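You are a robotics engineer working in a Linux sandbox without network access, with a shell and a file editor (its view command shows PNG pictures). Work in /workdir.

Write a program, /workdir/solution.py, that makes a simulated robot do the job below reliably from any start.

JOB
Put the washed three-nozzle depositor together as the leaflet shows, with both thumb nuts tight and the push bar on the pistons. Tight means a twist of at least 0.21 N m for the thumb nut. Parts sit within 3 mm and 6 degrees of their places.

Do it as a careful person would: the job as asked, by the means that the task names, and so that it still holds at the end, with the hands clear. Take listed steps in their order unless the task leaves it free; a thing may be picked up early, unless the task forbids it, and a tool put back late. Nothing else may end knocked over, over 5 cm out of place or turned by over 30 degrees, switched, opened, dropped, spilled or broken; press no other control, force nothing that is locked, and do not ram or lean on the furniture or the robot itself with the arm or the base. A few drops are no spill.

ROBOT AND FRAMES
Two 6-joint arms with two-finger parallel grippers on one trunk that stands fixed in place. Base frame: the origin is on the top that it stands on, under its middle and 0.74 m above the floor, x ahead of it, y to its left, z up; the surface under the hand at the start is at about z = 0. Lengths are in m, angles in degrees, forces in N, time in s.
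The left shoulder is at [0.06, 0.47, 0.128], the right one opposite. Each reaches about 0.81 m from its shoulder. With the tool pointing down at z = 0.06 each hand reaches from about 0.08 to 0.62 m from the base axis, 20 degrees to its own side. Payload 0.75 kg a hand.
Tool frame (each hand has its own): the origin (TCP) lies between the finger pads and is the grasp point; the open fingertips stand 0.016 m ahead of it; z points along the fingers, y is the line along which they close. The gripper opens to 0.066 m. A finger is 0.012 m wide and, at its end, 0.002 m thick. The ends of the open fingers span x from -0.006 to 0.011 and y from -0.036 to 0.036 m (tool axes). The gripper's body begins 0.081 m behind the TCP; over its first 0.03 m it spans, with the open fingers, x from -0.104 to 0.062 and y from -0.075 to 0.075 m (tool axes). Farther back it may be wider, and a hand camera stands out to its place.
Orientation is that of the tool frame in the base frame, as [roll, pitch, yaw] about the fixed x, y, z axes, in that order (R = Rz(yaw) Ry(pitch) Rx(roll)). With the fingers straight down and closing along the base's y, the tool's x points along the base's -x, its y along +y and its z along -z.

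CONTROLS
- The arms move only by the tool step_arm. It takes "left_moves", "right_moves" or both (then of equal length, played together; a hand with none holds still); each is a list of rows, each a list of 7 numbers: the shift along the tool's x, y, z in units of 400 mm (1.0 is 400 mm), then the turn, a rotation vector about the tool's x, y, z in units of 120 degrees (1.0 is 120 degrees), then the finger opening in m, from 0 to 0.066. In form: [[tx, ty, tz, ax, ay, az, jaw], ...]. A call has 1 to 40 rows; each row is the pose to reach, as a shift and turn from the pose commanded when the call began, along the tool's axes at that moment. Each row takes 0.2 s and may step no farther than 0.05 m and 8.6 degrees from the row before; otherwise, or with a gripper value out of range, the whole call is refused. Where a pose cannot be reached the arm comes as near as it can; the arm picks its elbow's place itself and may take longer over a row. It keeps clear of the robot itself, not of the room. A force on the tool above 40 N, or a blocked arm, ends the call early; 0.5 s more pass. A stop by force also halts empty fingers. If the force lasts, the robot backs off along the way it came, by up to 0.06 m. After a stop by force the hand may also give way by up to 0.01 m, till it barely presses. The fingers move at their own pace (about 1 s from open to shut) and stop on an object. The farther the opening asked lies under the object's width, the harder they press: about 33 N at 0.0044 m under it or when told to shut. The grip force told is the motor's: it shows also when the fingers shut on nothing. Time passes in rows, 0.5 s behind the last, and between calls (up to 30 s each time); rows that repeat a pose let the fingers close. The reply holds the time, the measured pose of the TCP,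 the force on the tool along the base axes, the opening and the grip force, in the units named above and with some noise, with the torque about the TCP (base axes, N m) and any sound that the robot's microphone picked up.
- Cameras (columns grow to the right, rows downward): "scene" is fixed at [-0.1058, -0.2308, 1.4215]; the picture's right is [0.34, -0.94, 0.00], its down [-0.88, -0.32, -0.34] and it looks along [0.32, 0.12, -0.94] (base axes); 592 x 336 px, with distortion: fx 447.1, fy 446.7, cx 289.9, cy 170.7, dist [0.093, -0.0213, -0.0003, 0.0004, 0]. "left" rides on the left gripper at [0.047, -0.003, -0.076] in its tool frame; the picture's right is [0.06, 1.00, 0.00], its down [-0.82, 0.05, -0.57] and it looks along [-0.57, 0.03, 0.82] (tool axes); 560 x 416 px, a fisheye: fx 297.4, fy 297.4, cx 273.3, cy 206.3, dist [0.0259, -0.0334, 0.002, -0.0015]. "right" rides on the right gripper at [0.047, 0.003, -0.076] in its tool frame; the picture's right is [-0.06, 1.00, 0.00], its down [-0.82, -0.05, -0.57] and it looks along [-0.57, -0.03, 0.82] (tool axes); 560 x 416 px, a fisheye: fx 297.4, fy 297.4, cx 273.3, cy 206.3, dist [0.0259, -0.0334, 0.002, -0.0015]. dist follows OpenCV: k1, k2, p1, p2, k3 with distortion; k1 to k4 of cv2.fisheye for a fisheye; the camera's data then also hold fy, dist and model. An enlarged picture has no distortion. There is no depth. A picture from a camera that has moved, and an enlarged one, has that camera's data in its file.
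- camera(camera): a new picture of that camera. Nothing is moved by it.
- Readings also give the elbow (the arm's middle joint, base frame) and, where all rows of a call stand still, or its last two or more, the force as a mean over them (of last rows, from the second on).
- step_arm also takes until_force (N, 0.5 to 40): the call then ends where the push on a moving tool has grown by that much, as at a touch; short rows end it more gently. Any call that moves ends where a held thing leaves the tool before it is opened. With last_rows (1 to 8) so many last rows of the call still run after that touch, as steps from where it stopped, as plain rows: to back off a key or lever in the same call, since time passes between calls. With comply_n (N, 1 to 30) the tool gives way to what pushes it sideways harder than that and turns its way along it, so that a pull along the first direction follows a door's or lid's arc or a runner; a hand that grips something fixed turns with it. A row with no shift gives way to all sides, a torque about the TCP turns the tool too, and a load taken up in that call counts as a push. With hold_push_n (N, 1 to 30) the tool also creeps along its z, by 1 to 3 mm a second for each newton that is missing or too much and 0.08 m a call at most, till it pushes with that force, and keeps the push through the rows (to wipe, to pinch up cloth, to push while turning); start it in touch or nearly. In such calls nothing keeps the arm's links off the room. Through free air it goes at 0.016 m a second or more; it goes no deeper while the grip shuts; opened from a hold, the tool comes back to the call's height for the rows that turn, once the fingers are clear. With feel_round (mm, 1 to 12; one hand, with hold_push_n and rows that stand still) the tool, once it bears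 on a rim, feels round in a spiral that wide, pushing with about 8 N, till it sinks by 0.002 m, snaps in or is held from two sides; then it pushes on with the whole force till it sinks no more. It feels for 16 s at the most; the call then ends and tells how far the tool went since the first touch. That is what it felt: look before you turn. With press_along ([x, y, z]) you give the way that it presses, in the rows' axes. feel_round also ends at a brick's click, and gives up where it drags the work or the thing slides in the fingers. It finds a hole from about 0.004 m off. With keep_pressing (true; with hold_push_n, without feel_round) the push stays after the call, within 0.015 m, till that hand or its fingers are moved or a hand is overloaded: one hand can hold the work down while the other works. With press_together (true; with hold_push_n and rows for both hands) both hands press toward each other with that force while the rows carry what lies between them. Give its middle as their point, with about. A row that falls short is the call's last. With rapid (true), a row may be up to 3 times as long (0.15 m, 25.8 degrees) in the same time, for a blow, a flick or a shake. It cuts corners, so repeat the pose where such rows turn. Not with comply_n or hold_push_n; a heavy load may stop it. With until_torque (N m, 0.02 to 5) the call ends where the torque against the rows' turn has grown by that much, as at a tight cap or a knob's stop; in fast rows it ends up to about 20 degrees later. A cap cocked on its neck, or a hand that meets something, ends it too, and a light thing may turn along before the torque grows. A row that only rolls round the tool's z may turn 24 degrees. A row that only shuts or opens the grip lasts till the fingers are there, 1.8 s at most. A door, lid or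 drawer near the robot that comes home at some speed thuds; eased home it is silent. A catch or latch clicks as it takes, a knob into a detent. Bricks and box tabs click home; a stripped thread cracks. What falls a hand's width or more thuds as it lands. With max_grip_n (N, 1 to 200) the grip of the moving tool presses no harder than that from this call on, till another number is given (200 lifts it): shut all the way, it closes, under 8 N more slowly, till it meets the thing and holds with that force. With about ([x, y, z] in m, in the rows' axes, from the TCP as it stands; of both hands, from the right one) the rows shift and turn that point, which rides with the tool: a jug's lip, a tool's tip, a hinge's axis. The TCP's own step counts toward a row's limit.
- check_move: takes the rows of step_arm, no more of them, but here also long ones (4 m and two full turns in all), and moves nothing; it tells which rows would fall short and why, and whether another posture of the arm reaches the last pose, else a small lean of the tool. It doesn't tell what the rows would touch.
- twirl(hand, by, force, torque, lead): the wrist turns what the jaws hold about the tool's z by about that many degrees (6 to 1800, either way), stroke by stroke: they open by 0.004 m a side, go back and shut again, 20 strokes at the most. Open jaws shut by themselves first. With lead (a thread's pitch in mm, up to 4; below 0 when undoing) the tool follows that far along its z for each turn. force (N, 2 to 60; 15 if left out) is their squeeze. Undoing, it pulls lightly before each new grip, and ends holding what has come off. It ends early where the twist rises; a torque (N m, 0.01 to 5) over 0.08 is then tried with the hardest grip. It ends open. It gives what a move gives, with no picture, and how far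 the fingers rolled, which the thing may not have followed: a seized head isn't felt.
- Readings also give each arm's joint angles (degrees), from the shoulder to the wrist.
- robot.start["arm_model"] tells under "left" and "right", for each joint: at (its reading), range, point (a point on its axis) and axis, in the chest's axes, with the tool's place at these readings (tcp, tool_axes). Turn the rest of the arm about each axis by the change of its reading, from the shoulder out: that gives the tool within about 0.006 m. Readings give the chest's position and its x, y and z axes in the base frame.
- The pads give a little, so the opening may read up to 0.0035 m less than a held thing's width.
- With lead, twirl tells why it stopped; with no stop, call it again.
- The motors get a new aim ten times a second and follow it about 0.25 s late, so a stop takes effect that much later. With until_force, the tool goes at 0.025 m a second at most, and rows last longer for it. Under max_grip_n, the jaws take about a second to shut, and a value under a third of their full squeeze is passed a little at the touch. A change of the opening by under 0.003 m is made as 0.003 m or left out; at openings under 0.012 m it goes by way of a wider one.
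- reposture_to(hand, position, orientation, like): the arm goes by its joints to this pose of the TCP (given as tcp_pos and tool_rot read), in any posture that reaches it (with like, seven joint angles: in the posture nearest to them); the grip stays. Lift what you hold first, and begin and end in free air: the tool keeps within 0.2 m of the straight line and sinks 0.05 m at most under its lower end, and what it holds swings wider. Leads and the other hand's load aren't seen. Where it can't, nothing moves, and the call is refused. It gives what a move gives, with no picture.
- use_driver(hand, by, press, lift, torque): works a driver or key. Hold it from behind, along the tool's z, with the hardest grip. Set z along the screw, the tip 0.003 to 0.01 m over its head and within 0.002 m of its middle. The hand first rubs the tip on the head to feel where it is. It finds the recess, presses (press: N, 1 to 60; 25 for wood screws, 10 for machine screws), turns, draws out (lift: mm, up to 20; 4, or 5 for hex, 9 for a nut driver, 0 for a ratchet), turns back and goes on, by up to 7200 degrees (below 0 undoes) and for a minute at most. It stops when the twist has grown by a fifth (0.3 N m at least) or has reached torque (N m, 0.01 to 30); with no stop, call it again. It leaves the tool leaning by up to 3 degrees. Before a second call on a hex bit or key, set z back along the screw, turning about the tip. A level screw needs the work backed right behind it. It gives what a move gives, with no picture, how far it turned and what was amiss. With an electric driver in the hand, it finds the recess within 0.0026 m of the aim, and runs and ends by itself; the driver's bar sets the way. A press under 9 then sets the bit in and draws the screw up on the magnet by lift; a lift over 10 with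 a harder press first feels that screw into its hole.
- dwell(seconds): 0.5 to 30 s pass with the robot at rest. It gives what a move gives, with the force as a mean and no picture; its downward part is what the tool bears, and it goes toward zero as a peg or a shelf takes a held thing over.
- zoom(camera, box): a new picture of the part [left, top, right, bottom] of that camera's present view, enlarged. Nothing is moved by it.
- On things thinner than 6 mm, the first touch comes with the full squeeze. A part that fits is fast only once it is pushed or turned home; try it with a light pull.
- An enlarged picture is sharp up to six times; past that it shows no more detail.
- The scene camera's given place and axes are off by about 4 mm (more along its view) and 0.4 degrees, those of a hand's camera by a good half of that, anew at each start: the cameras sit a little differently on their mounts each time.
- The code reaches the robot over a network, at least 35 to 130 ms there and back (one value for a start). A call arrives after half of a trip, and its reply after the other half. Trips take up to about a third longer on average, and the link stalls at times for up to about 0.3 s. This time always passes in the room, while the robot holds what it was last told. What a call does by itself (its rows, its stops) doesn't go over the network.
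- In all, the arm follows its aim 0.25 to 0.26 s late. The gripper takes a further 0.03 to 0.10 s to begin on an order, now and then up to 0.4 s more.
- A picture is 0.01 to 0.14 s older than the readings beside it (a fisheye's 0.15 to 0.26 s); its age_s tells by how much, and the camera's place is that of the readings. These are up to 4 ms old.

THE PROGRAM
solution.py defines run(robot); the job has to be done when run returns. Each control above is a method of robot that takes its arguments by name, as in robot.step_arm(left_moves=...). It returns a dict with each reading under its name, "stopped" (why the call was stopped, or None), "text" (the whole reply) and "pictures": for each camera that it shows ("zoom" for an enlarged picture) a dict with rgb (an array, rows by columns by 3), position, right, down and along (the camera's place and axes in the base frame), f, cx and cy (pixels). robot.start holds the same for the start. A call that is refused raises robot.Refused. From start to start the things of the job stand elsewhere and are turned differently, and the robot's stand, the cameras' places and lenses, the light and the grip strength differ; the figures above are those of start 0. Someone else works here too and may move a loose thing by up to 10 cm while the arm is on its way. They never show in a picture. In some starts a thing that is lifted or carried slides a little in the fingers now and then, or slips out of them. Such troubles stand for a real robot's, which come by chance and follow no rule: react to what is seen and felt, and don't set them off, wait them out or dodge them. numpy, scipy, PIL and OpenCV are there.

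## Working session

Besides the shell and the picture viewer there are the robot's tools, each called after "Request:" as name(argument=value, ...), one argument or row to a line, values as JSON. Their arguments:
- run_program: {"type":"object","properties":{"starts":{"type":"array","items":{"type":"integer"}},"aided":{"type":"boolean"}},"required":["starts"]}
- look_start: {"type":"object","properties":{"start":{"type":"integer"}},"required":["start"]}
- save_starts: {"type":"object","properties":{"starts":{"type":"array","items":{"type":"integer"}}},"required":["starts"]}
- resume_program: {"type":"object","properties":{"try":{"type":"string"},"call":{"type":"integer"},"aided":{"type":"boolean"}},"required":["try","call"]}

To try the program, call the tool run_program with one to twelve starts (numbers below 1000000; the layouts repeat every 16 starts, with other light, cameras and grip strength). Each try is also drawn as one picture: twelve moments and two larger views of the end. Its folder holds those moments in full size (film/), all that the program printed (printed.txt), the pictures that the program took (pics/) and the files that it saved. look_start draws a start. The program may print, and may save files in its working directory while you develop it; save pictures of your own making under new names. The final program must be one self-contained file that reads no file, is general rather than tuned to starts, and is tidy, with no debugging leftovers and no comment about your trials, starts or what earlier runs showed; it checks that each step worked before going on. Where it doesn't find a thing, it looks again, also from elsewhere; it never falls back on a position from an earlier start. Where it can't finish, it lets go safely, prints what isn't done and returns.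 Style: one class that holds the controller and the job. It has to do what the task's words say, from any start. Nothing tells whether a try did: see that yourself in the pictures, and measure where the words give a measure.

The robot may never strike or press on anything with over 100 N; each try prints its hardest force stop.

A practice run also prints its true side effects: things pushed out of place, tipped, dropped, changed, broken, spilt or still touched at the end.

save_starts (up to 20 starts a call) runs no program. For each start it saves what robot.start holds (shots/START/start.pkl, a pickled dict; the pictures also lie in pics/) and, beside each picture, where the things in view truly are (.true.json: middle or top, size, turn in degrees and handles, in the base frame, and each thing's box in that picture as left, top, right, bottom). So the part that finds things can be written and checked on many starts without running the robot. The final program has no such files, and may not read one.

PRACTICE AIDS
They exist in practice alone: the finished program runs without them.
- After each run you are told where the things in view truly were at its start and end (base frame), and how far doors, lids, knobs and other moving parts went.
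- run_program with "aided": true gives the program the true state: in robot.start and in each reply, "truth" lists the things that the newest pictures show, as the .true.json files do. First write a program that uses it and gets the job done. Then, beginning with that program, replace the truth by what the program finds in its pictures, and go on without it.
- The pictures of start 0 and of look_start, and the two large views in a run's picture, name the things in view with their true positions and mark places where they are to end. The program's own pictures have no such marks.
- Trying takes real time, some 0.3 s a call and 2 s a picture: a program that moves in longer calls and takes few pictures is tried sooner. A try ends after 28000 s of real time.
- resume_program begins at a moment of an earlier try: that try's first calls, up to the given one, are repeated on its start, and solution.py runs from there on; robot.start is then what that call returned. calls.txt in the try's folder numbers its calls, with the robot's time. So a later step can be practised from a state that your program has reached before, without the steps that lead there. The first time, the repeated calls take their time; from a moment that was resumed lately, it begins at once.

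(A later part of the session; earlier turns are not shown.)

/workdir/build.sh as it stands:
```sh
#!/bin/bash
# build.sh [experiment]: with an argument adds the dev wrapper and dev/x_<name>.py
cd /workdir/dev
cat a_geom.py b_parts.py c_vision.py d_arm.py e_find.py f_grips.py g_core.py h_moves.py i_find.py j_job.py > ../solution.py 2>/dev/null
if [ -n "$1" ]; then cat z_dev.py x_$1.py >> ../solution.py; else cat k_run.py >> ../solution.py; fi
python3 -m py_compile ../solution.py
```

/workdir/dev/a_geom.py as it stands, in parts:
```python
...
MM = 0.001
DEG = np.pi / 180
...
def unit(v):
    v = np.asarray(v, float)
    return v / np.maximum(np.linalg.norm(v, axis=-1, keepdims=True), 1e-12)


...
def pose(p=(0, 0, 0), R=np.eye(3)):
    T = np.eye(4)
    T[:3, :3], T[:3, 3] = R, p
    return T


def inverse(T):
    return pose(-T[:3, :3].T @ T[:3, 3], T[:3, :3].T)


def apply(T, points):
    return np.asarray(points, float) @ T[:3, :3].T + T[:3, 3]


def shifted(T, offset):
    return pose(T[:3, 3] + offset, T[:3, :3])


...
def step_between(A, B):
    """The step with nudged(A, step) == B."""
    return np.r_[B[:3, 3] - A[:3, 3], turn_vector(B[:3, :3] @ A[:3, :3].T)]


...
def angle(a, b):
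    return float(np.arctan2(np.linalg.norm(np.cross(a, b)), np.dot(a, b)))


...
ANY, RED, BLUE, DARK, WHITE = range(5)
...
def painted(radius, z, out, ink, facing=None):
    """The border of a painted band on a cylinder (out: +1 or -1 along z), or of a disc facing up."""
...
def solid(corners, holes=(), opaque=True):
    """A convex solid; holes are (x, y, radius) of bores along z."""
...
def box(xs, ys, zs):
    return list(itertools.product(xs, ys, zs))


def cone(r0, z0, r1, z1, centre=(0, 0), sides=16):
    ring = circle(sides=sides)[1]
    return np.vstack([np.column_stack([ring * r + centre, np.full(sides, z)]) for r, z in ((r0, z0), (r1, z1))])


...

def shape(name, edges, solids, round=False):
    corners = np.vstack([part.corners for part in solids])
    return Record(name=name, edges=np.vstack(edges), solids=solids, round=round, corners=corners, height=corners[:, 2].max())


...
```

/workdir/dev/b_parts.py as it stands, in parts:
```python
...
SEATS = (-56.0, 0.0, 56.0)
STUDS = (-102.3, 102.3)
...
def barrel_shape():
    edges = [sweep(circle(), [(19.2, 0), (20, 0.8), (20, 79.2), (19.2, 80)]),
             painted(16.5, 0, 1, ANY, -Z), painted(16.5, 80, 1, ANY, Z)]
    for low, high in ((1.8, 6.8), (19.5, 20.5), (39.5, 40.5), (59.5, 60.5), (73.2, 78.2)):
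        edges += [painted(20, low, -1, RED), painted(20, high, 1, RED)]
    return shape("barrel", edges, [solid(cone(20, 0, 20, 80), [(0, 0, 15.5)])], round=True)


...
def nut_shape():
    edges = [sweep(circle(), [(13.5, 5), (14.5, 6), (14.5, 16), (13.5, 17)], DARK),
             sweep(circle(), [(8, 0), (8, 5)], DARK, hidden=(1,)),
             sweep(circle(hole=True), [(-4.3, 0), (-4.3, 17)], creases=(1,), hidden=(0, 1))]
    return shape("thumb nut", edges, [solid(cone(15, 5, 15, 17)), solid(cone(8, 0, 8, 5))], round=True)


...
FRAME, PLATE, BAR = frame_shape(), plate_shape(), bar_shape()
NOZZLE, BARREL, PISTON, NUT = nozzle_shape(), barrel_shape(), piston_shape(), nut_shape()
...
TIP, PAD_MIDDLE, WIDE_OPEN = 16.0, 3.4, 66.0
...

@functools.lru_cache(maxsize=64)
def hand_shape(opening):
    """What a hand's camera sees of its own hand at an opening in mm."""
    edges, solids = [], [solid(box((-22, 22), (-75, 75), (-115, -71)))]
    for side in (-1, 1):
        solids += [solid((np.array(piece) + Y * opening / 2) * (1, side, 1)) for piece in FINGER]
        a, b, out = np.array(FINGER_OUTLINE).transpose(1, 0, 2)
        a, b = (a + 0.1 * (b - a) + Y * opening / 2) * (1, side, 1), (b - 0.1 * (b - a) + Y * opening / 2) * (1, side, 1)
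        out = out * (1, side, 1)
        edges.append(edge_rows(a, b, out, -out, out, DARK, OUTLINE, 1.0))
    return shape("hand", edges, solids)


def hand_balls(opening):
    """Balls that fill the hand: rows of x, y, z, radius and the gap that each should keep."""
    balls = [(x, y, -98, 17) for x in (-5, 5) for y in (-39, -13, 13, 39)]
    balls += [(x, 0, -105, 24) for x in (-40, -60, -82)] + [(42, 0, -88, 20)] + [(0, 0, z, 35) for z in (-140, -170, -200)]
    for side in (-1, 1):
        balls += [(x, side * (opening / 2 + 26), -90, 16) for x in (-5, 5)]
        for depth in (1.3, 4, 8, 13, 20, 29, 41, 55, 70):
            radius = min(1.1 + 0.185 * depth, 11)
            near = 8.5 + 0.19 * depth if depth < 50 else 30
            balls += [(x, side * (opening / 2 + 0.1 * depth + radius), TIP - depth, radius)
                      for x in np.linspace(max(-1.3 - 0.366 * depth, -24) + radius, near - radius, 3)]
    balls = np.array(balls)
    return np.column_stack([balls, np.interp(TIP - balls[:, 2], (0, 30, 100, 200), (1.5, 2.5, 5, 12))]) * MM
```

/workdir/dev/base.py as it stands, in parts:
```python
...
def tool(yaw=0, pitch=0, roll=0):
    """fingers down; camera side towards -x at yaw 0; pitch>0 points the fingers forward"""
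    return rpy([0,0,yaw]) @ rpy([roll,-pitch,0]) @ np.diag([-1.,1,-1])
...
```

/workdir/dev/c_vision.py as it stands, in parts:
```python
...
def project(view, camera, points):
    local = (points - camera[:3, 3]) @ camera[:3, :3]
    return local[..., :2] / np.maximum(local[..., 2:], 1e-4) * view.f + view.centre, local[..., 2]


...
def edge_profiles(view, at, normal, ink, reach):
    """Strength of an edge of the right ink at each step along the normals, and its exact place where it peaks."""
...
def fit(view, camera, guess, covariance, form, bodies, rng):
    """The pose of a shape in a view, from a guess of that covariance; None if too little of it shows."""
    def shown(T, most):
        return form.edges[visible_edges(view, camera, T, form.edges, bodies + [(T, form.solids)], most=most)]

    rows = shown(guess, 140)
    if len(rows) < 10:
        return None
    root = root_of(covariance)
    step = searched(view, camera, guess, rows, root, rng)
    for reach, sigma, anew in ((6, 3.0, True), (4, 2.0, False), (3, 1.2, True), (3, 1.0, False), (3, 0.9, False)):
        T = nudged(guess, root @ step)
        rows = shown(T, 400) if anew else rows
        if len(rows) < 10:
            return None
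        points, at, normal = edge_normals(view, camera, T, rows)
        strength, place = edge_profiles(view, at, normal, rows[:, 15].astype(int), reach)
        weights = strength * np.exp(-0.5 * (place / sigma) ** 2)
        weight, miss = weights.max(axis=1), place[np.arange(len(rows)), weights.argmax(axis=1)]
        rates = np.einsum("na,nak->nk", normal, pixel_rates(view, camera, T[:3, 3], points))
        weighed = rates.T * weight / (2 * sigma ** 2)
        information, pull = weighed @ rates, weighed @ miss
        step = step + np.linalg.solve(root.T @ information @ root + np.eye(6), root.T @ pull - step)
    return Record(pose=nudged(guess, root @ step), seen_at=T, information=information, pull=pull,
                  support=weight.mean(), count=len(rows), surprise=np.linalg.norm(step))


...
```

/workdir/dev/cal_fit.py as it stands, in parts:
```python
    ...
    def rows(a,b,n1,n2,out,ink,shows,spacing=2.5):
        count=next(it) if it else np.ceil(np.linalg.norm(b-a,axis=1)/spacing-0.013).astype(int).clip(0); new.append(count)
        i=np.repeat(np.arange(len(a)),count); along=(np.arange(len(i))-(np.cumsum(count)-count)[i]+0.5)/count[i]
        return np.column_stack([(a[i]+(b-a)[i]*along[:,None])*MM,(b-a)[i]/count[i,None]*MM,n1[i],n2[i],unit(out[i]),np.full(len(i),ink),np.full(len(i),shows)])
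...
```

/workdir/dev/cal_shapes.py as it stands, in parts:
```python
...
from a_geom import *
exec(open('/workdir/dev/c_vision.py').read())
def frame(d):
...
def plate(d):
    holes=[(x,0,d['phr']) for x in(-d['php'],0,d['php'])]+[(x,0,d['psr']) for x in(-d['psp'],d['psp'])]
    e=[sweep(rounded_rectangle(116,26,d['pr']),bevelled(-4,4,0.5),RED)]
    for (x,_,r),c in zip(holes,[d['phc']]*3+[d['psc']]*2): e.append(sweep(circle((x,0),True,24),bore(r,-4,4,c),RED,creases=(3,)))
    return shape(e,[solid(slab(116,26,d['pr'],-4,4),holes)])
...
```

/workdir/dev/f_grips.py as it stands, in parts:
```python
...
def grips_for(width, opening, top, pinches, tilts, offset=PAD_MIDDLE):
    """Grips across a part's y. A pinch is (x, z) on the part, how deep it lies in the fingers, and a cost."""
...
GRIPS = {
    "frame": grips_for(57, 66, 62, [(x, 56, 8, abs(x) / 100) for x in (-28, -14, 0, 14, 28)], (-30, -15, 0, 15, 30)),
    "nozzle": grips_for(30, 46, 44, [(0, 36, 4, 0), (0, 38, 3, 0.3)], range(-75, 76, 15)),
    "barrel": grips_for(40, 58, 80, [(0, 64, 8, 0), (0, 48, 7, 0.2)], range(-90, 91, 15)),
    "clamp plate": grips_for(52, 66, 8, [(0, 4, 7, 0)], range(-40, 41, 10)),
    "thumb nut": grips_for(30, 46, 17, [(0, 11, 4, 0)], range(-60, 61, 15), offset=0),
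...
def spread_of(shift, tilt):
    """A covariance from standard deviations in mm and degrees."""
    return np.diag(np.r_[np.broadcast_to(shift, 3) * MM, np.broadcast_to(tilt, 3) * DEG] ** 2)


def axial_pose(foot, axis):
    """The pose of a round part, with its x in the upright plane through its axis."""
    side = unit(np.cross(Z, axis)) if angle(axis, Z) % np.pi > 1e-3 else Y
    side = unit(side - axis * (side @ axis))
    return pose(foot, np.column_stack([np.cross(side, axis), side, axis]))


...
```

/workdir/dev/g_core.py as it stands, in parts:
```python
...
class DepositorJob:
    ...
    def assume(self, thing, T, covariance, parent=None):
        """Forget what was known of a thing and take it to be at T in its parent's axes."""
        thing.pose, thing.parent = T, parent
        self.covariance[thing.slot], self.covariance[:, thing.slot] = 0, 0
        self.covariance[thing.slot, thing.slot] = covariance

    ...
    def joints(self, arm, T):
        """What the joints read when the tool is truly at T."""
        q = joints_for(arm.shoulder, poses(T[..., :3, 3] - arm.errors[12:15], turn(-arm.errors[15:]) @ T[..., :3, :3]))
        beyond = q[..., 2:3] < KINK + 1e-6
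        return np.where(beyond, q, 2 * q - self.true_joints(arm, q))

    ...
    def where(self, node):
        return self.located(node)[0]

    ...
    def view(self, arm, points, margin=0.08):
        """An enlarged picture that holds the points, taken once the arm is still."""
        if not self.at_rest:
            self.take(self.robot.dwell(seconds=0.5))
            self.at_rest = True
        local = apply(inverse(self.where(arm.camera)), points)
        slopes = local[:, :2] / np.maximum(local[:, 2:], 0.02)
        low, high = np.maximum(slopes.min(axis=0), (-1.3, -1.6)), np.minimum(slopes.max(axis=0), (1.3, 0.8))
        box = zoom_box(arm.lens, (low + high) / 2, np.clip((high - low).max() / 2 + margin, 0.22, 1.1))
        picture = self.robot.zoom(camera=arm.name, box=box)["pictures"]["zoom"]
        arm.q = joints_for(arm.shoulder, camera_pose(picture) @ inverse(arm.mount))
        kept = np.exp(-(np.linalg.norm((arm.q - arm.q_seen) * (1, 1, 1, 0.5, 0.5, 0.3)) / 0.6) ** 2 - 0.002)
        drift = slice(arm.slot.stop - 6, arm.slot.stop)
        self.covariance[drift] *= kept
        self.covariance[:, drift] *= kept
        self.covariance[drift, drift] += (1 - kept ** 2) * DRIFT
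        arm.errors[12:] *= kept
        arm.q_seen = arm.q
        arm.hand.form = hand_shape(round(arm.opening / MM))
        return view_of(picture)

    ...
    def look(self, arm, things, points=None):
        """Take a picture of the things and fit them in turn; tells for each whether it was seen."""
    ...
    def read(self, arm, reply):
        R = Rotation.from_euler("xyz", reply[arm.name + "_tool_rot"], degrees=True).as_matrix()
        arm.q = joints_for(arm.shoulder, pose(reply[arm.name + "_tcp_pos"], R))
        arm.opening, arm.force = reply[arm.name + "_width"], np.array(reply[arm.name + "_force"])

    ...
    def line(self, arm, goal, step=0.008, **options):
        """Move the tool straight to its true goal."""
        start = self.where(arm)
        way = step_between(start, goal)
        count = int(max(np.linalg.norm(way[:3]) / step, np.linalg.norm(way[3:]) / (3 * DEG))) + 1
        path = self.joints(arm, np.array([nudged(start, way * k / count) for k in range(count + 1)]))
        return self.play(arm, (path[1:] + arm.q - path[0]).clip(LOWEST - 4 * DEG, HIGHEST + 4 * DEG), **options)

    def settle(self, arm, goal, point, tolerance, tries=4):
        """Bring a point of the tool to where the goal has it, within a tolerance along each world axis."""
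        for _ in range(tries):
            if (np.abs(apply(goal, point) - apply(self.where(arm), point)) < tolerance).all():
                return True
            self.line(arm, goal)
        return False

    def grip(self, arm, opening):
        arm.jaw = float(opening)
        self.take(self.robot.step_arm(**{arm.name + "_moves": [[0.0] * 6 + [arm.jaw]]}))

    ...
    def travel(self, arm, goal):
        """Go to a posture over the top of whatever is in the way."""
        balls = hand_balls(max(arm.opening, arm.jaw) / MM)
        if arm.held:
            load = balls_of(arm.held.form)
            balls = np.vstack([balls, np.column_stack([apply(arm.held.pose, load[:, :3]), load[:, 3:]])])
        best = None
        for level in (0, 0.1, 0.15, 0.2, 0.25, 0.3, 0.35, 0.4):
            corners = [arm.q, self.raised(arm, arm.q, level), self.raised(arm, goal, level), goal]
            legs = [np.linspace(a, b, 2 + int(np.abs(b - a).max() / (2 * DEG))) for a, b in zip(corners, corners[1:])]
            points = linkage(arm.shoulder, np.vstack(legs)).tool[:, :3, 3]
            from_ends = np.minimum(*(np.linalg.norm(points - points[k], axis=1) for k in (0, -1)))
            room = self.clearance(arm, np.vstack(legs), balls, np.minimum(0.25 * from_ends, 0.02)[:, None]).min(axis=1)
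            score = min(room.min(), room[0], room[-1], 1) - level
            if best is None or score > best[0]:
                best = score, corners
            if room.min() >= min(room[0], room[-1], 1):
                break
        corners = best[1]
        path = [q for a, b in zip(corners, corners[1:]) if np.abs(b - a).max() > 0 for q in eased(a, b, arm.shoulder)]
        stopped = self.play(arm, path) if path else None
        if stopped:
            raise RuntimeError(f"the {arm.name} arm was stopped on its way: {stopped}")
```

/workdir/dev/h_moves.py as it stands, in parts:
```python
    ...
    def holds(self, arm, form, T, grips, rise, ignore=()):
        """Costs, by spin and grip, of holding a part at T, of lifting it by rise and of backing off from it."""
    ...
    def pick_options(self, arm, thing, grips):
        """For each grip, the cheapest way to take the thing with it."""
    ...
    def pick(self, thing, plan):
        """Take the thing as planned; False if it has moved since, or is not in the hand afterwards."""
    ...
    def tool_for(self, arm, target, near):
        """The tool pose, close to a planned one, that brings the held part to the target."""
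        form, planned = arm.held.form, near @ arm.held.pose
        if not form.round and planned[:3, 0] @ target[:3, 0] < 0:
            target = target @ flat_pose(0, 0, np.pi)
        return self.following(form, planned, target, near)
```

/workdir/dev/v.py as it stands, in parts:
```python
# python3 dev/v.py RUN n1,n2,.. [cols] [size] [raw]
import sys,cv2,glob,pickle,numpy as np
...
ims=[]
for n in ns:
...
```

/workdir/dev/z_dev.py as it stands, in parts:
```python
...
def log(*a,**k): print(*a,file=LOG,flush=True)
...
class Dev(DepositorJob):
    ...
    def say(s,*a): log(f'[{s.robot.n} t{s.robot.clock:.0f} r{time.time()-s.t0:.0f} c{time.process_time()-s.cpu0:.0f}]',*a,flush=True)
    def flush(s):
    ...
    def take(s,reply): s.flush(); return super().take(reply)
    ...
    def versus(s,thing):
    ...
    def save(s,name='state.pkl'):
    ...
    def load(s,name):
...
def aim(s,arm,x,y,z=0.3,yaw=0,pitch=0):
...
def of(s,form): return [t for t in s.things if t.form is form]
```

View /workdir/pics/s.png

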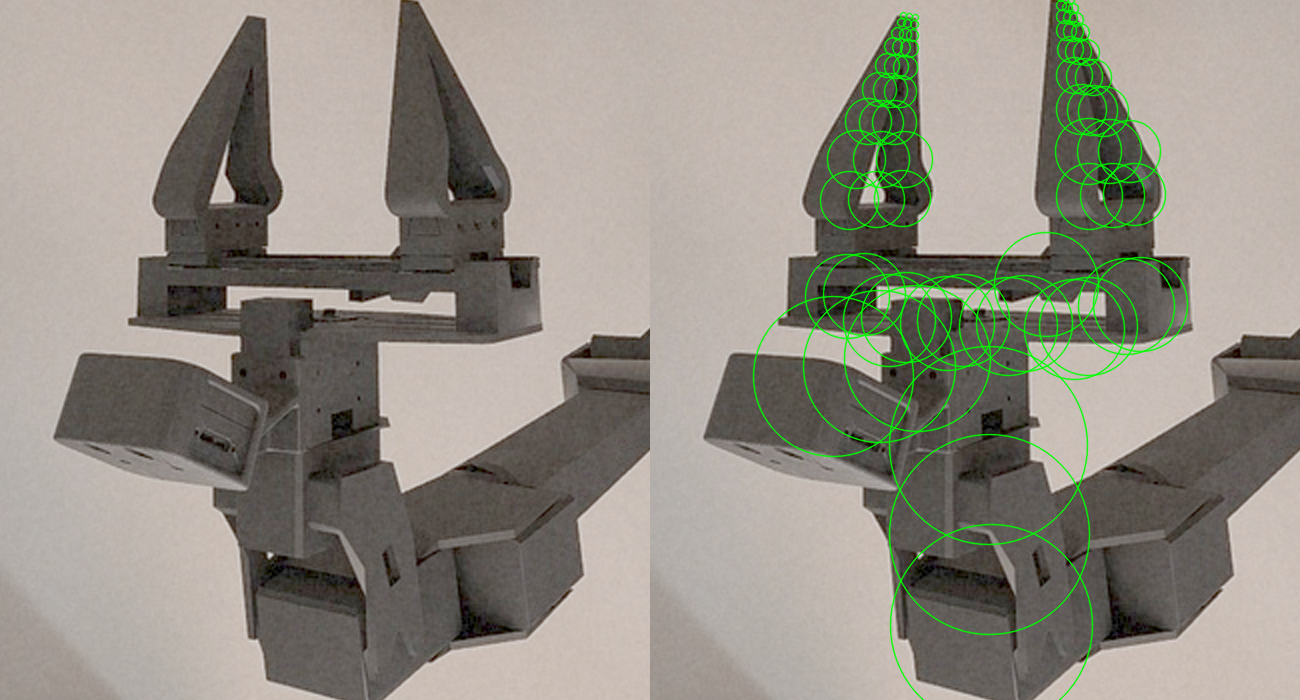

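```bash
cd /workdir; tail -2 runs/013_start2/calls.txt; head -3 runs/013_start2/calls.txt; python3 - <<'E'
s=open('dev/b_parts.py').read()
a=s.index('def hand_balls')
s=s[:a]+'''@functools.lru_cache(maxsize=64)
def hand_balls(opening):
    """Balls that fill the hand at an opening in mm: rows of x, y, z, radius and the gap that each should keep."""
    balls = [(x, y, -93, 14) for x in (-8, 8) for y in (-63, -42, -21, 0, 21, 42, 63)]
    balls += [(x, y, z, 22) for x, z in ((-45, -115), (-80, -117), (-104, -123)) for y in (-6, 6)]
    balls += [(44, 0, -92, 18)] + [(0, 0, z, 35) for z in (-140, -170, -200)]
    for side, depth in itertools.product((-1, 1), (1.1, 4, 8, 13, 20, 28, 38, 49, 62, 74, 88)):
        low_x, high_x, low_y, high_y = (np.interp(depth, (0, 49, 62, 74, 88), bound) for bound in (
            (-1.3, -19, -24, -24, -20), (8.3, 18, 29, 29, 20), (0, 5, 6, 6, 8), (2.2, 25, 26, 26, 34)))
        radius = min((high_y - low_y) / 2, 6)
        balls += [(x, side * (opening / 2 + y), TIP - depth, radius)
                  for x in np.linspace(low_x + radius, high_x - radius, 3) for y in {low_y + radius, high_y - radius}]
    balls = np.unique(np.round(balls, 3), axis=0)
    return np.column_stack([balls, np.interp(TIP - balls[:, 2], (0, 30, 100, 200), (1.5, 2.5, 5, 12))]) * MM
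'''
open('dev/b_parts.py','w').write(s)
s=open('dev/g_core.py').read()
s=s.replace('hand_balls(max(arm.opening, arm.jaw) / MM)','hand_balls(round(max(arm.opening, arm.jaw) / MM))')
open('dev/g_core.py','w').write(s)
E
cat > dev/x_3.py <<'E'
def plan(s,arm,thing,target,rise,ignore=()):
    grips=GRIPS[thing.form.name]; picks=s.pick_options(arm,thing,grips); cost,tools=s.holds(arm,thing.form,target,grips,rise,ignore=[thing,*ignore])
    k=int(np.argmin([p.cost+cost[:,i].min() for i,p in enumerate(picks)])); p=picks[k]; p.end=tools[cost[:,k].argmin(),k]
    s.say('plan',thing.form.name,'tilt',np.degrees(angle(p.grip.tool[:3,2],-Z)).round(),'pinch',apply(p.grip.tool,p.grip.pinch)*1e3,'cost',round(p.cost,2),round(cost[:,k].min(),2))
    assert np.isfinite(p.cost+cost[:,k].min()); return p
def lift(s,arm,h): s.line(arm,shifted(s.where(arm),Z*h)); s.say('lifted; width',arm.opening,'force',arm.force)
def hover(s,arm,p,parent,seat,entry,also=(),span=.05):
    thing=arm.held; target=lambda h:s.tool_for(arm,s.where(parent)@pose(Z*h)@seat,p.end)
    s.travel(arm,s.joints(arm,target(entry+0.02))); foot=thing.pose[:3,3]
    pts=lambda:np.vstack([apply(s.where(thing),thing.form.corners),apply(s.where(parent)@seat,box((-span,span),(-span,span),(entry,)))])
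    s.look(arm,[thing,parent,*also],pts()); s.line(arm,target(entry+0.008)); s.settle(arm,target(entry+0.006),foot,np.array([1,1,2.5])*MM)
    s.look(arm,[thing,parent,*also],pts()); foot=thing.pose[:3,3]; s.settle(arm,target(entry+0.004),foot,np.array([1,1,2.5])*MM)
    rel=lambda:(inverse(s.where(parent)@seat)@s.where(thing))
    s.say('in hand',step_between(inverse(p.grip.tool),thing.pose)[:3]*1e3,'at',rel()[:3,3]*1e3,'tilt',angle(rel()[:3,2],Z)/DEG); return target,rel
def put(s,arm,p,parent,seat,entry,also=(),over=0.002,step=0.004,span=.05,limit=2):
    target,rel=hover(s,arm,p,parent,seat,entry,also,span); stuck=0; tr=[]
    for k in range(60):
        h=rel()[2,3]; goal=max(h-step,-over-.002)
        T=target(goal) if h>entry-0.002 else shifted(s.where(arm),Z*(goal-h))
        r=s.line(arm,T); tr.append('(%.1f %.1f %.1f|%d %d %d%s)'%(*rel()[:3,3]*1e3,*arm.force,r or ''))
        stuck=stuck+1 if h-rel()[2,3]<0.0007 else 0
        if stuck>=limit or rel()[2,3]<-over or r: break
    log('   ',' '.join(tr))
def release(s,arm,p,parent,seat):
    thing=arm.held; s.grip(arm,p.grip.opening); arm.held=None; thing.seated=True
    s.assume(thing,seat,spread_of((.6,.6,.5),1),parent); s.line(arm,s.where(arm)@pose(-Z*p.grip.back)); s.look(arm,[parent,thing],np.vstack([apply(s.where(thing),box((-.05,.05),(-.05,.05),(0,thing.form.height))),apply(s.where(thing),thing.form.corners)])); s.say(s.versus(thing),'| local',(thing.pose[:3,3]-seat[:3,3])*1e3)
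def fetch(s,arm,t,frame,seat,entry,ignore=()):
    p=plan(s,arm,t,s.where(frame)@seat,entry+.02,ignore); ok=s.pick(t,p); s.say('pick',ok,arm.opening); assert ok; lift(s,arm,0.04); return p
def main(s):
    s.load('/workdir/runs/013_start2/state.pkl'); L,R=s.left,s.right; frame=of(s,FRAME)[0]
    t=min(of(s,PISTON),key=lambda t:t.pose[2,2]); s.assume(t,axial_pose(np.array([.3824,-.4004,.0153]),unit([0.0,-1,-.09])),spread_of(1,1))
    for x,t,nz in zip(SEATS,of(s,BARREL),of(s,NOZZLE)):
        seat=pose((x*MM,0,0.062)); p=fetch(s,L,t,frame,seat,0.014); put(s,L,p,frame,seat,0.014,[nz]); release(s,L,p,frame,seat)
    aim(s,L,0.25,0.45); s.save('barrels.pkl')
    t=of(s,PLATE)[0]; seat=pose((0,0,0.142)); p=fetch(s,R,t,frame,seat,0.029); put(s,R,p,frame,seat,0.029,of(s,BARREL),span=.11); release(s,R,p,frame,seat)
    aim(s,R,0.25,-0.45); s.save('plate.pkl')
def run(robot):
    s=Dev(robot)
    try: main(s)
    except Exception: log(traceback.format_exc()); s.flush()
E
./build.sh 3
```

```text
173 205.5 s dwell
174 205.6 s zoom
1 2.4 s step_arm
2 5.3 s step_arm
3 6.4 s dwell
```

Request:
resume_program(
  try="013_start2",
  call=174,
  aided=true,
)

```text
start 2: the program ran to its end; ended at 361 s after 119 calls; force stops 0; side effects: none; picture: runs/014_start2/film.png
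truly, at the start (base frame, m): depositor frame middle [0.253, 0.025, 0.086], turned -76.0 degrees; depositor nozzle middle [0.328, 0.362, 0.04], turned -90.0 degrees; depositor barrel middle [0.502, 0.367, 0.019], turned -91.0 degrees; depositor piston middle [0.439, -0.135, 0.074], turned -77.0 degrees; depositor nozzle middle [0.328, 0.3, 0.04], turned -90.0 degrees; depositor barrel middle [0.442, 0.292, 0.048], turned 24.0 degrees; depositor piston middle [0.383, -0.466, 0.011], turned -8.0 degrees; depositor nozzle middle [0.328, 0.238, 0.04], turned -90.0 degrees; depositor barrel middle [0.268, 0.202, 0.048], turned 59.0 degrees; depositor piston middle [0.439, -0.363, 0.074], turned -164.0 degrees; clamp plate middle [0.268, -0.25, 0.024], turned -90.0 degrees; push bar middle [0.344, -0.25, 0.027], turned -90.0 degrees; thumb nut middle [0.219, 0.334, 0.01], turned 109.0 degrees; thumb nut middle [0.449, 0.217, 0.017], turned -92.0 degrees; piston drainer middle [0.34, -0.25, 0.01], turned -90.0 degrees; depositor leaflet middle [0.611, 0.051, 0.133], turned -89.0 degrees
truly, at the end (base frame, m): depositor frame middle [0.239, 0.028, 0.086], turned -136.0 degrees; depositor nozzle middle [0.279, 0.067, 0.054], turned -151.0 degrees; depositor barrel middle [0.279, 0.067, 0.102], turned 44.0 degrees; depositor piston middle [0.439, -0.135, 0.074], turned -77.0 degrees; depositor nozzle middle [0.24, 0.028, 0.054], turned -135.0 degrees; depositor barrel middle [0.24, 0.028, 0.102], turned -41.0 degrees; depositor piston middle [0.383, -0.466, 0.011], turned -8.0 degrees; depositor nozzle middle [0.199, -0.01, 0.054], turned -46.0 degrees; depositor barrel middle [0.199, -0.011, 0.102], turned -17.0 degrees; depositor piston middle [0.439, -0.363,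 0.074], turned -164.0 degrees; clamp plate middle [0.238, 0.028, 0.146], turned -136.0 degrees; push bar middle [0.344, -0.25, 0.027], turned -90.0 degrees; thumb nut middle [0.219, 0.335, 0.01], turned 110.0 degrees; thumb nut middle [0.449, 0.218, 0.017], turned -92.0 degrees; barrel drainer middle [0.34, 0.301, 0.024], turned -90.0 degrees; piston drainer middle [0.34, -0.25, 0.01], turned -90.0 degrees
```

```bash
cd /workdir; cat runs/014_start2/log.txt | cut -c1-420
```

```text
[0 t0 r1 c1] plan barrel tilt 75.0 pinch [ 0.  0. 64.] cost 1.5 0.22
  view 4 left f579 barrel d:0.48(5.3,0.3) barrel:0.81(6.0,0.3)
[12 t223 r16 c1] pick True 0.0377
[13 t225 r18 c1] lifted; width 0.0377 force [ 0.5  0.  -8.9]
  view 16 left f246 piston d:0.63(2.8,0.3) barrel:0.76(4.5,4.1) frame:0.63(0.9,0.4) nozzle:0.75(0.6,0.1)
[20 t238 r37 c2] in hand [-1.1   0.4   4.47] at [ 0.1   0.27 18.82] tilt 0.29751531926374636
  view 20 left f246 piston d:0.68(0.1,0.0) barrel:0.77(0.0,0.1) frame:0.66(0.6,0.2) nozzle:0.72(0.3,0.2)
    (0.5 1.3 15.7|3 -1 4) (0.2 -1.1 10.6|-2 0 3) (0.2 -1.0 7.5|2 -1 4) (0.2 -0.2 5.0|2 -2 4) (0.3 -0.3 1.0|1 -1 4) (0.7 0.0 0.4|0 1 7) (0.9 0.4 0.4|2 0 12)
[31 t248 r50 c2] barrel est [277.78  65.86 100.26] tilt 0.6 yaw -135.5 true [0.279, 0.067, 0.102] tilt 0 yaw 44.0 | local [-0.17  0.5   0.09]
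[31 t248 r51 c3] plan barrel tilt 0.0 pinch [ 0.  0. 64.] cost 0.0 0.0
  view 31 left f322 piston d:0.62(1.1,0.1) frame:0.65(0.9,0.2) barrel:0.72(0.6,0.2)
  view 35 left f1000 barrel d:0.75(2.6,0.2) barrel:0.43(1.3,0.2)
[39 t262 r65 c3] pick True 0.0386
[40 t264 r67 c3] lifted; width 0.0383 force [ 0.6 -0.5 -9.7]
  view 43 left f427 piston d:0.79(3.4,0.3) barrel:0.50(0.7,0.3) frame:0.68(1.0,0.3)
[47 t274 r81 c4] in hand [-0.49 -0.31 -0.12] at [-0.08  0.66 19.94] tilt 0.4256345308388015
  view 47 left f421 piston d:0.85(0.2,0.0) barrel:0.49(0.0,0.0) frame:0.71(0.3,0.1)
    (0.4 -0.4 17.9|2 -3 5) (0.2 -0.8 13.2|-1 2 1) (-0.1 -0.4 10.0|0 -3 5) (0.2 0.4 7.3|0 -2 6) (-0.6 -0.3 2.2|0 -4 6) (-0.7 -0.1 0.1|0 -6 9) (-0.0 0.4 -0.1|2 -8 20) (0.5 1.2 -0.0|2 -6 21)
[59 t284 r95 c4] barrel est [237.87  26.73 100.72] tilt 0.1 yaw -135.7 true [0.24, 0.028, 0.102] tilt 0 yaw -41.0 | local [-0.48  0.26  0.14]
[59 t284 r96 c5] plan barrel tilt 0.0 pinch [ 0.  0. 64.] cost 0.0 0.01
  view 59 left f317 piston d:0.86(0.7,0.2) frame:0.65(0.6,0.1) barrel:0.46(0.6,0.4)
  view 63 left f1012 frame:0.68(4.8,0.3) barrel d:0.65(1.8,0.5) barrel:0.40(2.5,0.4)
[67 t298 r108 c5] pick True 0.0389
[68 t300 r110 c5] lifted; width 0.0389 force [ 0.4 -1.7 -9.8]
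  view 71 left f432 piston d:0.83(2.0,0.2) barrel:0.47(1.4,0.3) frame:0.75(1.1,0.3)
  view 74 left f429 piston d:0.83(0.2,0.0) barrel:0.46(0.3,0.1) frame:0.78(0.2,0.1)
[75 t310 r126 c6] in hand [ 0.17 -0.17  0.6 ] at [ 0.93  0.13 18.61] tilt 0.14415556566356405
    (0.3 -0.2 15.1|6 -24 4) (-0.7 0.4 12.9|1 -4 5) (-1.3 -0.2 8.9|-1 4 1) (-1.0 -0.1 6.0|0 -1 5) (-0.3 -0.1 0.5|1 -7 10) (-0.1 0.3 0.5|3 -14 17) (0.1 0.5 0.4|4 -14 19)
[86 t319 r138 c6] barrel est [198.06 -12.27 101.39] tilt 0.4 yaw -135.9 true [0.199, -0.011, 0.102] tilt 0 yaw -17.0 | local [-0.35  0.16  0.29]
  view 86 left f339 piston d:0.88(0.3,0.1) frame:0.79(0.1,0.1) barrel:0.48(0.6,0.2)
[87 t323 r142 c6] saved barrels.pkl
[87 t323 r142 c6] plan clamp plate tilt 10.0 pinch [0. 0. 4.] cost 0.13 0.01
  view 91 right f274 frame:0.74(4.1,0.3) piston d:0.86(2.2,0.4) clamp pl:0.79(1.8,0.4)
[95 t334 r152 c7] pick True 0.0515
[96 t336 r155 c7] lifted; width 0.0515 force [ -0.1   1.  -11.7]
  view 99 right f249 piston d:0.83(2.6,0.4) barrel d:0.58(1.8,0.1) clamp pl:0.74(4.0,0.3) frame:0.60(0.8,0.1) barrel:0.43(0.8,0.3) barrel:0.35(0.0,0.0) barrel:0.61(2.0,0.3)
[103 t344 r166 c7] in hand [ 0.06 -0.06  3.75] at [ 0.03  0.26 35.28] tilt 0.12230789112293043
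  view 103 right f249 piston d:0.84(0.2,0.0) barrel d:0.62(0.3,0.0) clamp pl:0.73(0.0,0.0) frame:0.56(0.3,0.1) barrel:0.43(0.2,0.0) barrel:0.44(2.1,0.1) barrel:0.72(0.5,0.0)
    (-0.2 0.8 30.7|8 26 4) (0.7 0.2 26.5|7 25 3) (0.3 -0.0 22.6|8 24 4) (0.6 0.1 20.3|7 21 4) (-0.3 -0.2 17.8|7 19 4) (0.3 -0.7 12.0|6 21 3) (0.2 -0.9 8.7|7 21 5) (0.3 -0.9 5.3|6 23 5) (0.3 -0.7 2.9|7 22 6) (0.3 -0.6 2.5|7 21 6) (0.1 -0.6 2.6|6 17 8)
[118 t356 r189 c8] clamp plate est [238.37  28.44 146.24] tilt 0.5 yaw -136.0 true [0.238, 0.028, 0.146] tilt 0 yaw -136.0 | local [ 0.04 -0.91  1.11]
  view 118 right f262 piston d:0.81(0.3,0.1) barrel d:0.53(0.6,0.1) frame:0.76(0.9,0.1) clamp pl:0.58(1.9,0.5)
[119 t361 r193 c8] saved plate.pkl
```

```bash
cd /workdir; python3 dev/v.py 014 4,20,31,35,47,86,91,103,118 3 450
```

```text
(no output)
```

View /workdir/pics/s.png

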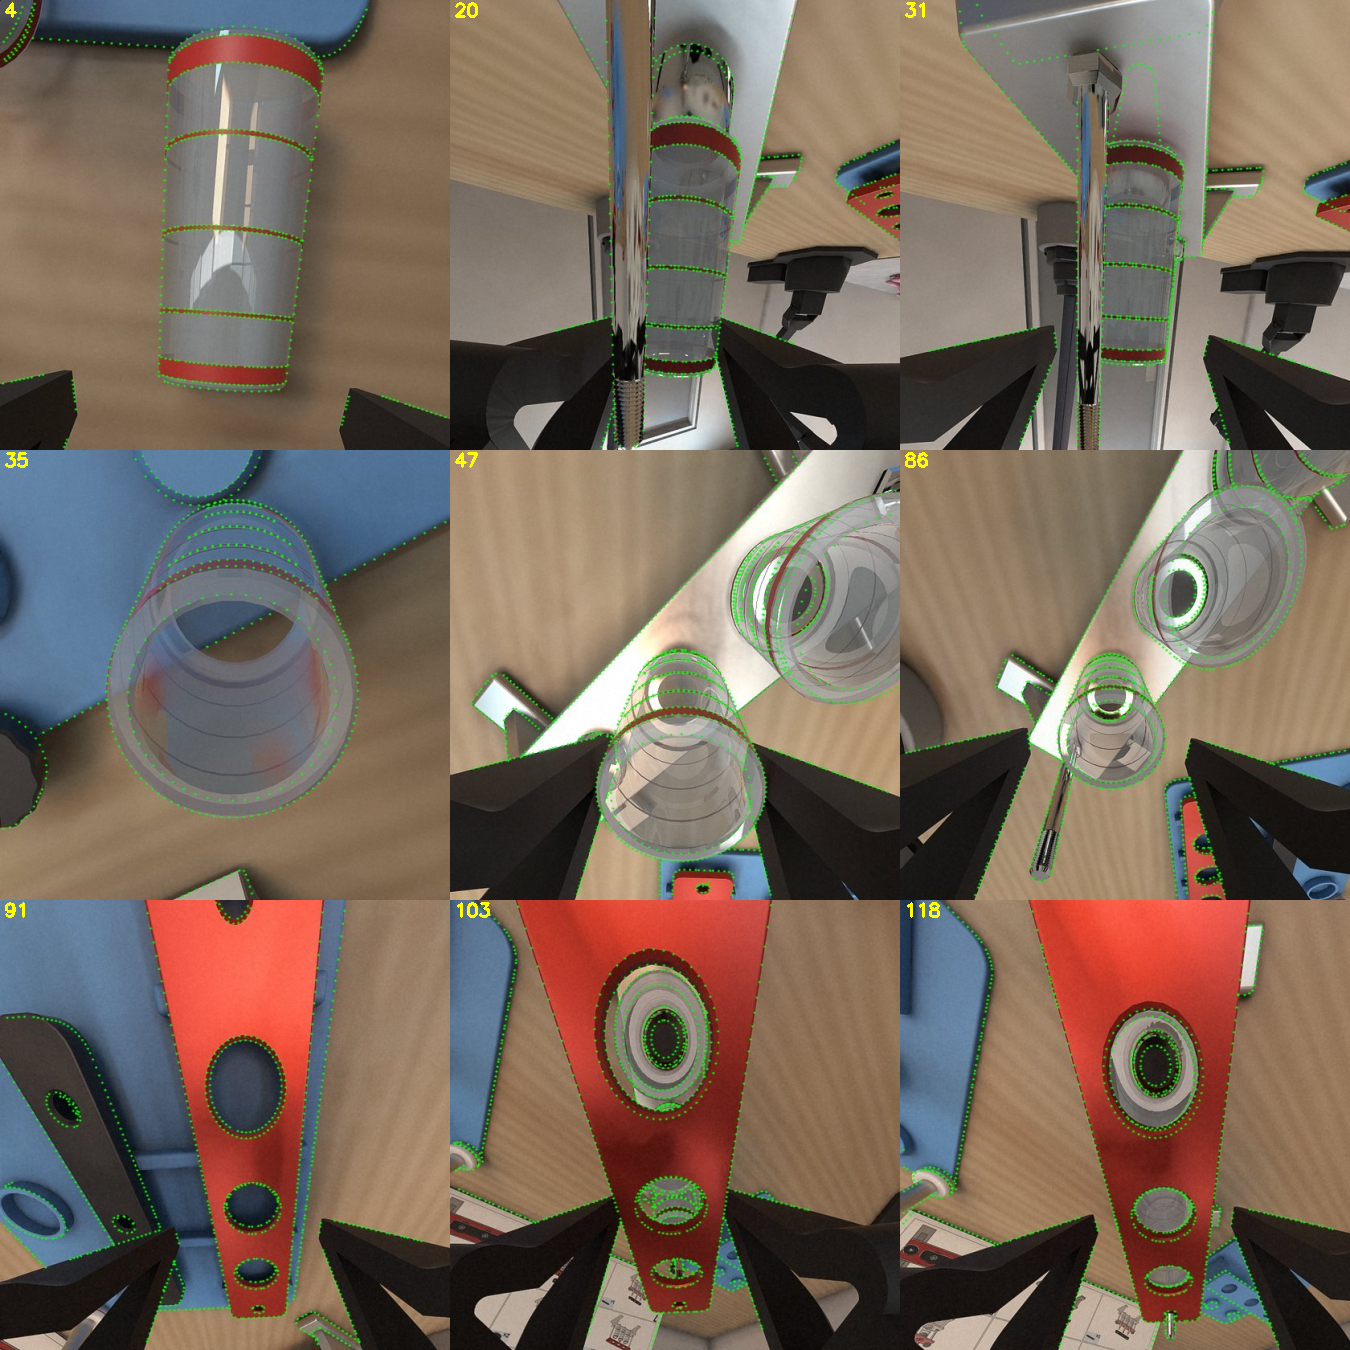

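```bash
cd /workdir; tail -1 runs/014_start2/calls.txt; python3 - <<'E'
s=open('dev/x_3.py').read()
open('dev/x_lib.py','w').write(s[:s.index('def main')]+s[s.index('def run('):])
s=open('build.sh').read().replace('cat z_dev.py x_$1.py','cat z_dev.py x_lib.py x_$1.py'); open('build.sh','w').write(s)
open('dev/x_4.py','w').write('''
def main(s):
    s.load('/workdir/runs/014_start2/plate.pkl'); L,R=s.left,s.right; frame=of(s,FRAME)[0]; plate=of(s,PLATE)[0]
    GRIPS['thumb nut']=grips_for(30, 46, 17, [(0, 11, 5, 0)], [0], offset=0)
    t=min(of(s,NUT),key=lambda t:t.pose[0,3]); seat=pose((STUDS[0]*MM,0,0.150))
    p=fetch(s,L,t,frame,seat,0.021); put(s,L,p,frame,seat,0.021,[plate],step=.003,span=.03)
    rel=lambda T:(inverse(s.where(frame)@seat)@T)[:3,3]*1e3
    s.look(L,[t,frame,plate],apply(s.where(t),box((-.04,.04),(-.04,.04),(-.02,.02)))); s.say('nut at',rel(s.where(t)),'tool',rel(s.where(L)),'q',L.q/DEG); s.save('onstud.pkl')
    for k in range(7):
        r=s.robot.twirl(hand='left',by=1080,force=15,torque=0.3,lead=1.25); s.take(r); L.jaw=L.opening
        if L.held: L.held=None; s.assume(t,seat@pose(Z*.015),spread_of((.5,.5,5),1),frame); t.seated=True
        else: s.assume(t,t.pose@pose(-Z*.003),spread_of((.5,.5,3),1),frame)
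        s.look(L,[t,frame,plate],apply(s.where(t),box((-.04,.04),(-.04,.04),(-.02,.02)))); s.say('nut at',rel(s.where(t)),'tool',rel(s.where(L)),'q',L.q/DEG,L.opening,s.versus(t))
        if r['stopped']: break
    log(r['text']); s.save()
''')
E
./build.sh 4
```

```text
293 360.7 s step_arm
```

Request:
resume_program(
  try="014_start2",
  call=293,
  aided=true,
)

```text
start 2: the program ran to its end; ended at 364 s after 4 calls; force stops 0; side effects: none; picture: runs/015_start2/film.png
truly, at the start (base frame, m): depositor frame middle [0.253, 0.025, 0.086], turned -76.0 degrees; depositor nozzle middle [0.328, 0.362, 0.04], turned -90.0 degrees; depositor barrel middle [0.502, 0.367, 0.019], turned -91.0 degrees; depositor piston middle [0.439, -0.135, 0.074], turned -77.0 degrees; depositor nozzle middle [0.328, 0.3, 0.04], turned -90.0 degrees; depositor barrel middle [0.442, 0.292, 0.048], turned 24.0 degrees; depositor piston middle [0.383, -0.466, 0.011], turned -8.0 degrees; depositor nozzle middle [0.328, 0.238, 0.04], turned -90.0 degrees; depositor barrel middle [0.268, 0.202, 0.048], turned 59.0 degrees; depositor piston middle [0.439, -0.363, 0.074], turned -164.0 degrees; clamp plate middle [0.268, -0.25, 0.024], turned -90.0 degrees; push bar middle [0.344, -0.25, 0.027], turned -90.0 degrees; thumb nut middle [0.219, 0.334, 0.01], turned 109.0 degrees; thumb nut middle [0.449, 0.217, 0.017], turned -92.0 degrees; piston drainer middle [0.34, -0.25, 0.01], turned -90.0 degrees; depositor leaflet middle [0.611, 0.051, 0.133], turned -89.0 degrees
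truly, at the end (base frame, m): depositor frame middle [0.239, 0.028, 0.086], turned -136.0 degrees; depositor nozzle middle [0.279, 0.067, 0.054], turned -149.0 degrees; depositor barrel middle [0.279, 0.067, 0.102], turned 46.0 degrees; depositor piston middle [0.439, -0.135, 0.074], turned -77.0 degrees; depositor nozzle middle [0.24, 0.028, 0.054], turned -135.0 degrees; depositor barrel middle [0.24, 0.028, 0.102], turned -38.0 degrees; depositor piston middle [0.383, -0.466, 0.011], turned -8.0 degrees; depositor nozzle middle [0.199, -0.011, 0.054], turned -45.0 degrees; depositor barrel middle [0.2, -0.011, 0.102], turned -23.0 degrees; depositor piston middle [0.439, -0.363, 0.074], turned -164.0 degrees; clamp plate middle [0.239, 0.028, 0.146], turned -136.0 degrees; push bar middle [0.344, -0.25, 0.027], turned -90.0 degrees; thumb nut middle [0.219, 0.335, 0.01], turned 110.0 degrees; thumb nut middle [0.449, 0.218, 0.017], turned -92.0 degrees; barrel drainer middle [0.34, 0.301, 0.024], turned -90.0 degrees; piston drainer middle [0.34, -0.25, 0.01], turned -90.0 degrees
```

```bash
cd /workdir; cat runs/015_start2/log.txt | cut -c1-520
```

```text
[0 t0 r0 c0] plan thumb nut tilt 0.0 pinch [ 0.  0. 11.] cost 0.82 0.0
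[4 t364 r5 c0] pick False 0.0456
Traceback (most recent call last):
  File "solution.py", line 1142, in run
    try: main(s)
         ~~~~^^^
  File "solution.py", line 1149, in main
    p=fetch(s,L,t,frame,seat,0.021); put(s,L,p,frame,seat,0.021,[plate],step=.003,span=.03)
  File "solution.py", line 1139, in fetch
    p=plan(s,arm,t,s.where(frame)@seat,entry+.02,ignore); ok=s.pick(t,p); s.say('pick',ok,arm.opening); assert ok; lift(s,arm,0.04); return p
                                                                                                               ^^
AssertionError

  view 4 left f1266 barrel d:0.72(0.4,0.0) thumb nu:0.27(0.0,0.0)
```

```bash
cd /workdir; python3 dev/v.py 015 4 1 560
```

```text
(no output)
```

View /workdir/pics/s.png

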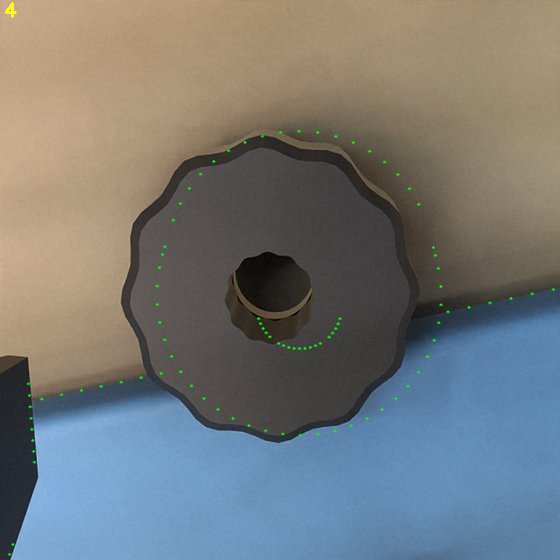

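```bash
cd /workdir; python3 - <<'E'
s=open('dev/a_geom.py').read()
s=s.replace('def shape(name, edges, solids, round=False):','def shape(name, edges, solids, round=False, rough=0.12):').replace('round=round, corners=corners,','round=round, rough=rough * MM, corners=corners,')
open('dev/a_geom.py','w').write(s)
s=open('dev/b_parts.py').read()
s=s.replace('solid(cone(8, 0, 8, 5))], round=True)','solid(cone(8, 0, 8, 5))], round=True, rough=0.45)')
s=s.replace('painted(16.5, 0, 1, ANY, -Z), painted(16.5, 80, 1, ANY, Z)','painted(17.4, 0, 1, ANY, -Z), painted(17.4, 80, 1, ANY, Z)')
open('dev/b_parts.py','w').write(s)
s=open('dev/c_vision.py').read()
s=s.replace('''        strength, place = edge_profiles(view, at, normal, rows[:, 15].astype(int), reach)
''','''        rough = form.rough * view.f / np.median(project(view, camera, points)[1])
        reach, sigma = reach + int(2 * rough), np.hypot(sigma, rough)
        strength, place = edge_profiles(view, at, normal, rows[:, 15].astype(int), reach)
''')
open('dev/c_vision.py','w').write(s)
s=open('dev/g_core.py').read()
s=s.replace('margin, 0.22, 1.1))','margin, max(0.22, 0.06 / local[:, 2].mean()), 1.1))')
open('dev/g_core.py','w').write(s)
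E
./build.sh 4
```

```text
(no output)
```

Request:
resume_program(
  try="014_start2",
  call=293,
  aided=true,
)

```text
start 2: the program ran to its end; ended at 448 s after 25 calls; force stops 0; side effects: none; picture: runs/016_start2/film.png
truly, at the start (base frame, m): depositor frame middle [0.253, 0.025, 0.086], turned -76.0 degrees; depositor nozzle middle [0.328, 0.362, 0.04], turned -90.0 degrees; depositor barrel middle [0.502, 0.367, 0.019], turned -91.0 degrees; depositor piston middle [0.439, -0.135, 0.074], turned -77.0 degrees; depositor nozzle middle [0.328, 0.3, 0.04], turned -90.0 degrees; depositor barrel middle [0.442, 0.292, 0.048], turned 24.0 degrees; depositor piston middle [0.383, -0.466, 0.011], turned -8.0 degrees; depositor nozzle middle [0.328, 0.238, 0.04], turned -90.0 degrees; depositor barrel middle [0.268, 0.202, 0.048], turned 59.0 degrees; depositor piston middle [0.439, -0.363, 0.074], turned -164.0 degrees; clamp plate middle [0.268, -0.25, 0.024], turned -90.0 degrees; push bar middle [0.344, -0.25, 0.027], turned -90.0 degrees; thumb nut middle [0.219, 0.334, 0.01], turned 109.0 degrees; thumb nut middle [0.449, 0.217, 0.017], turned -92.0 degrees; piston drainer middle [0.34, -0.25, 0.01], turned -90.0 degrees; depositor leaflet middle [0.611, 0.051, 0.133], turned -89.0 degrees
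truly, at the end (base frame, m): depositor frame middle [0.239, 0.028, 0.086], turned -136.0 degrees; depositor nozzle middle [0.279, 0.067, 0.054], turned -149.0 degrees; depositor barrel middle [0.279, 0.067, 0.102], turned 46.0 degrees; depositor piston middle [0.439, -0.135, 0.074], turned -77.0 degrees; depositor nozzle middle [0.24, 0.028, 0.054], turned -135.0 degrees; depositor barrel middle [0.24, 0.028, 0.102], turned -38.0 degrees; depositor piston middle [0.383, -0.466, 0.011], turned -8.0 degrees; depositor nozzle middle [0.199, -0.011, 0.054], turned -45.0 degrees; depositor barrel middle [0.2, -0.011, 0.102], turned -23.0 degrees; depositor piston middle [0.439, -0.363, 0.074], turned -164.0 degrees; clamp plate middle [0.239, 0.028, 0.146], turned -136.0 degrees; push bar middle [0.344, -0.25, 0.027], turned -90.0 degrees; thumb nut middle [0.313, 0.099, 0.166], turned -99.0 degrees; thumb nut middle [0.449, 0.218, 0.017], turned -92.0 degrees; barrel drainer middle [0.34, 0.301, 0.024], turned -90.0 degrees; depositor leaflet middle [0.611, 0.051, 0.133], turned -89.0 degrees
```

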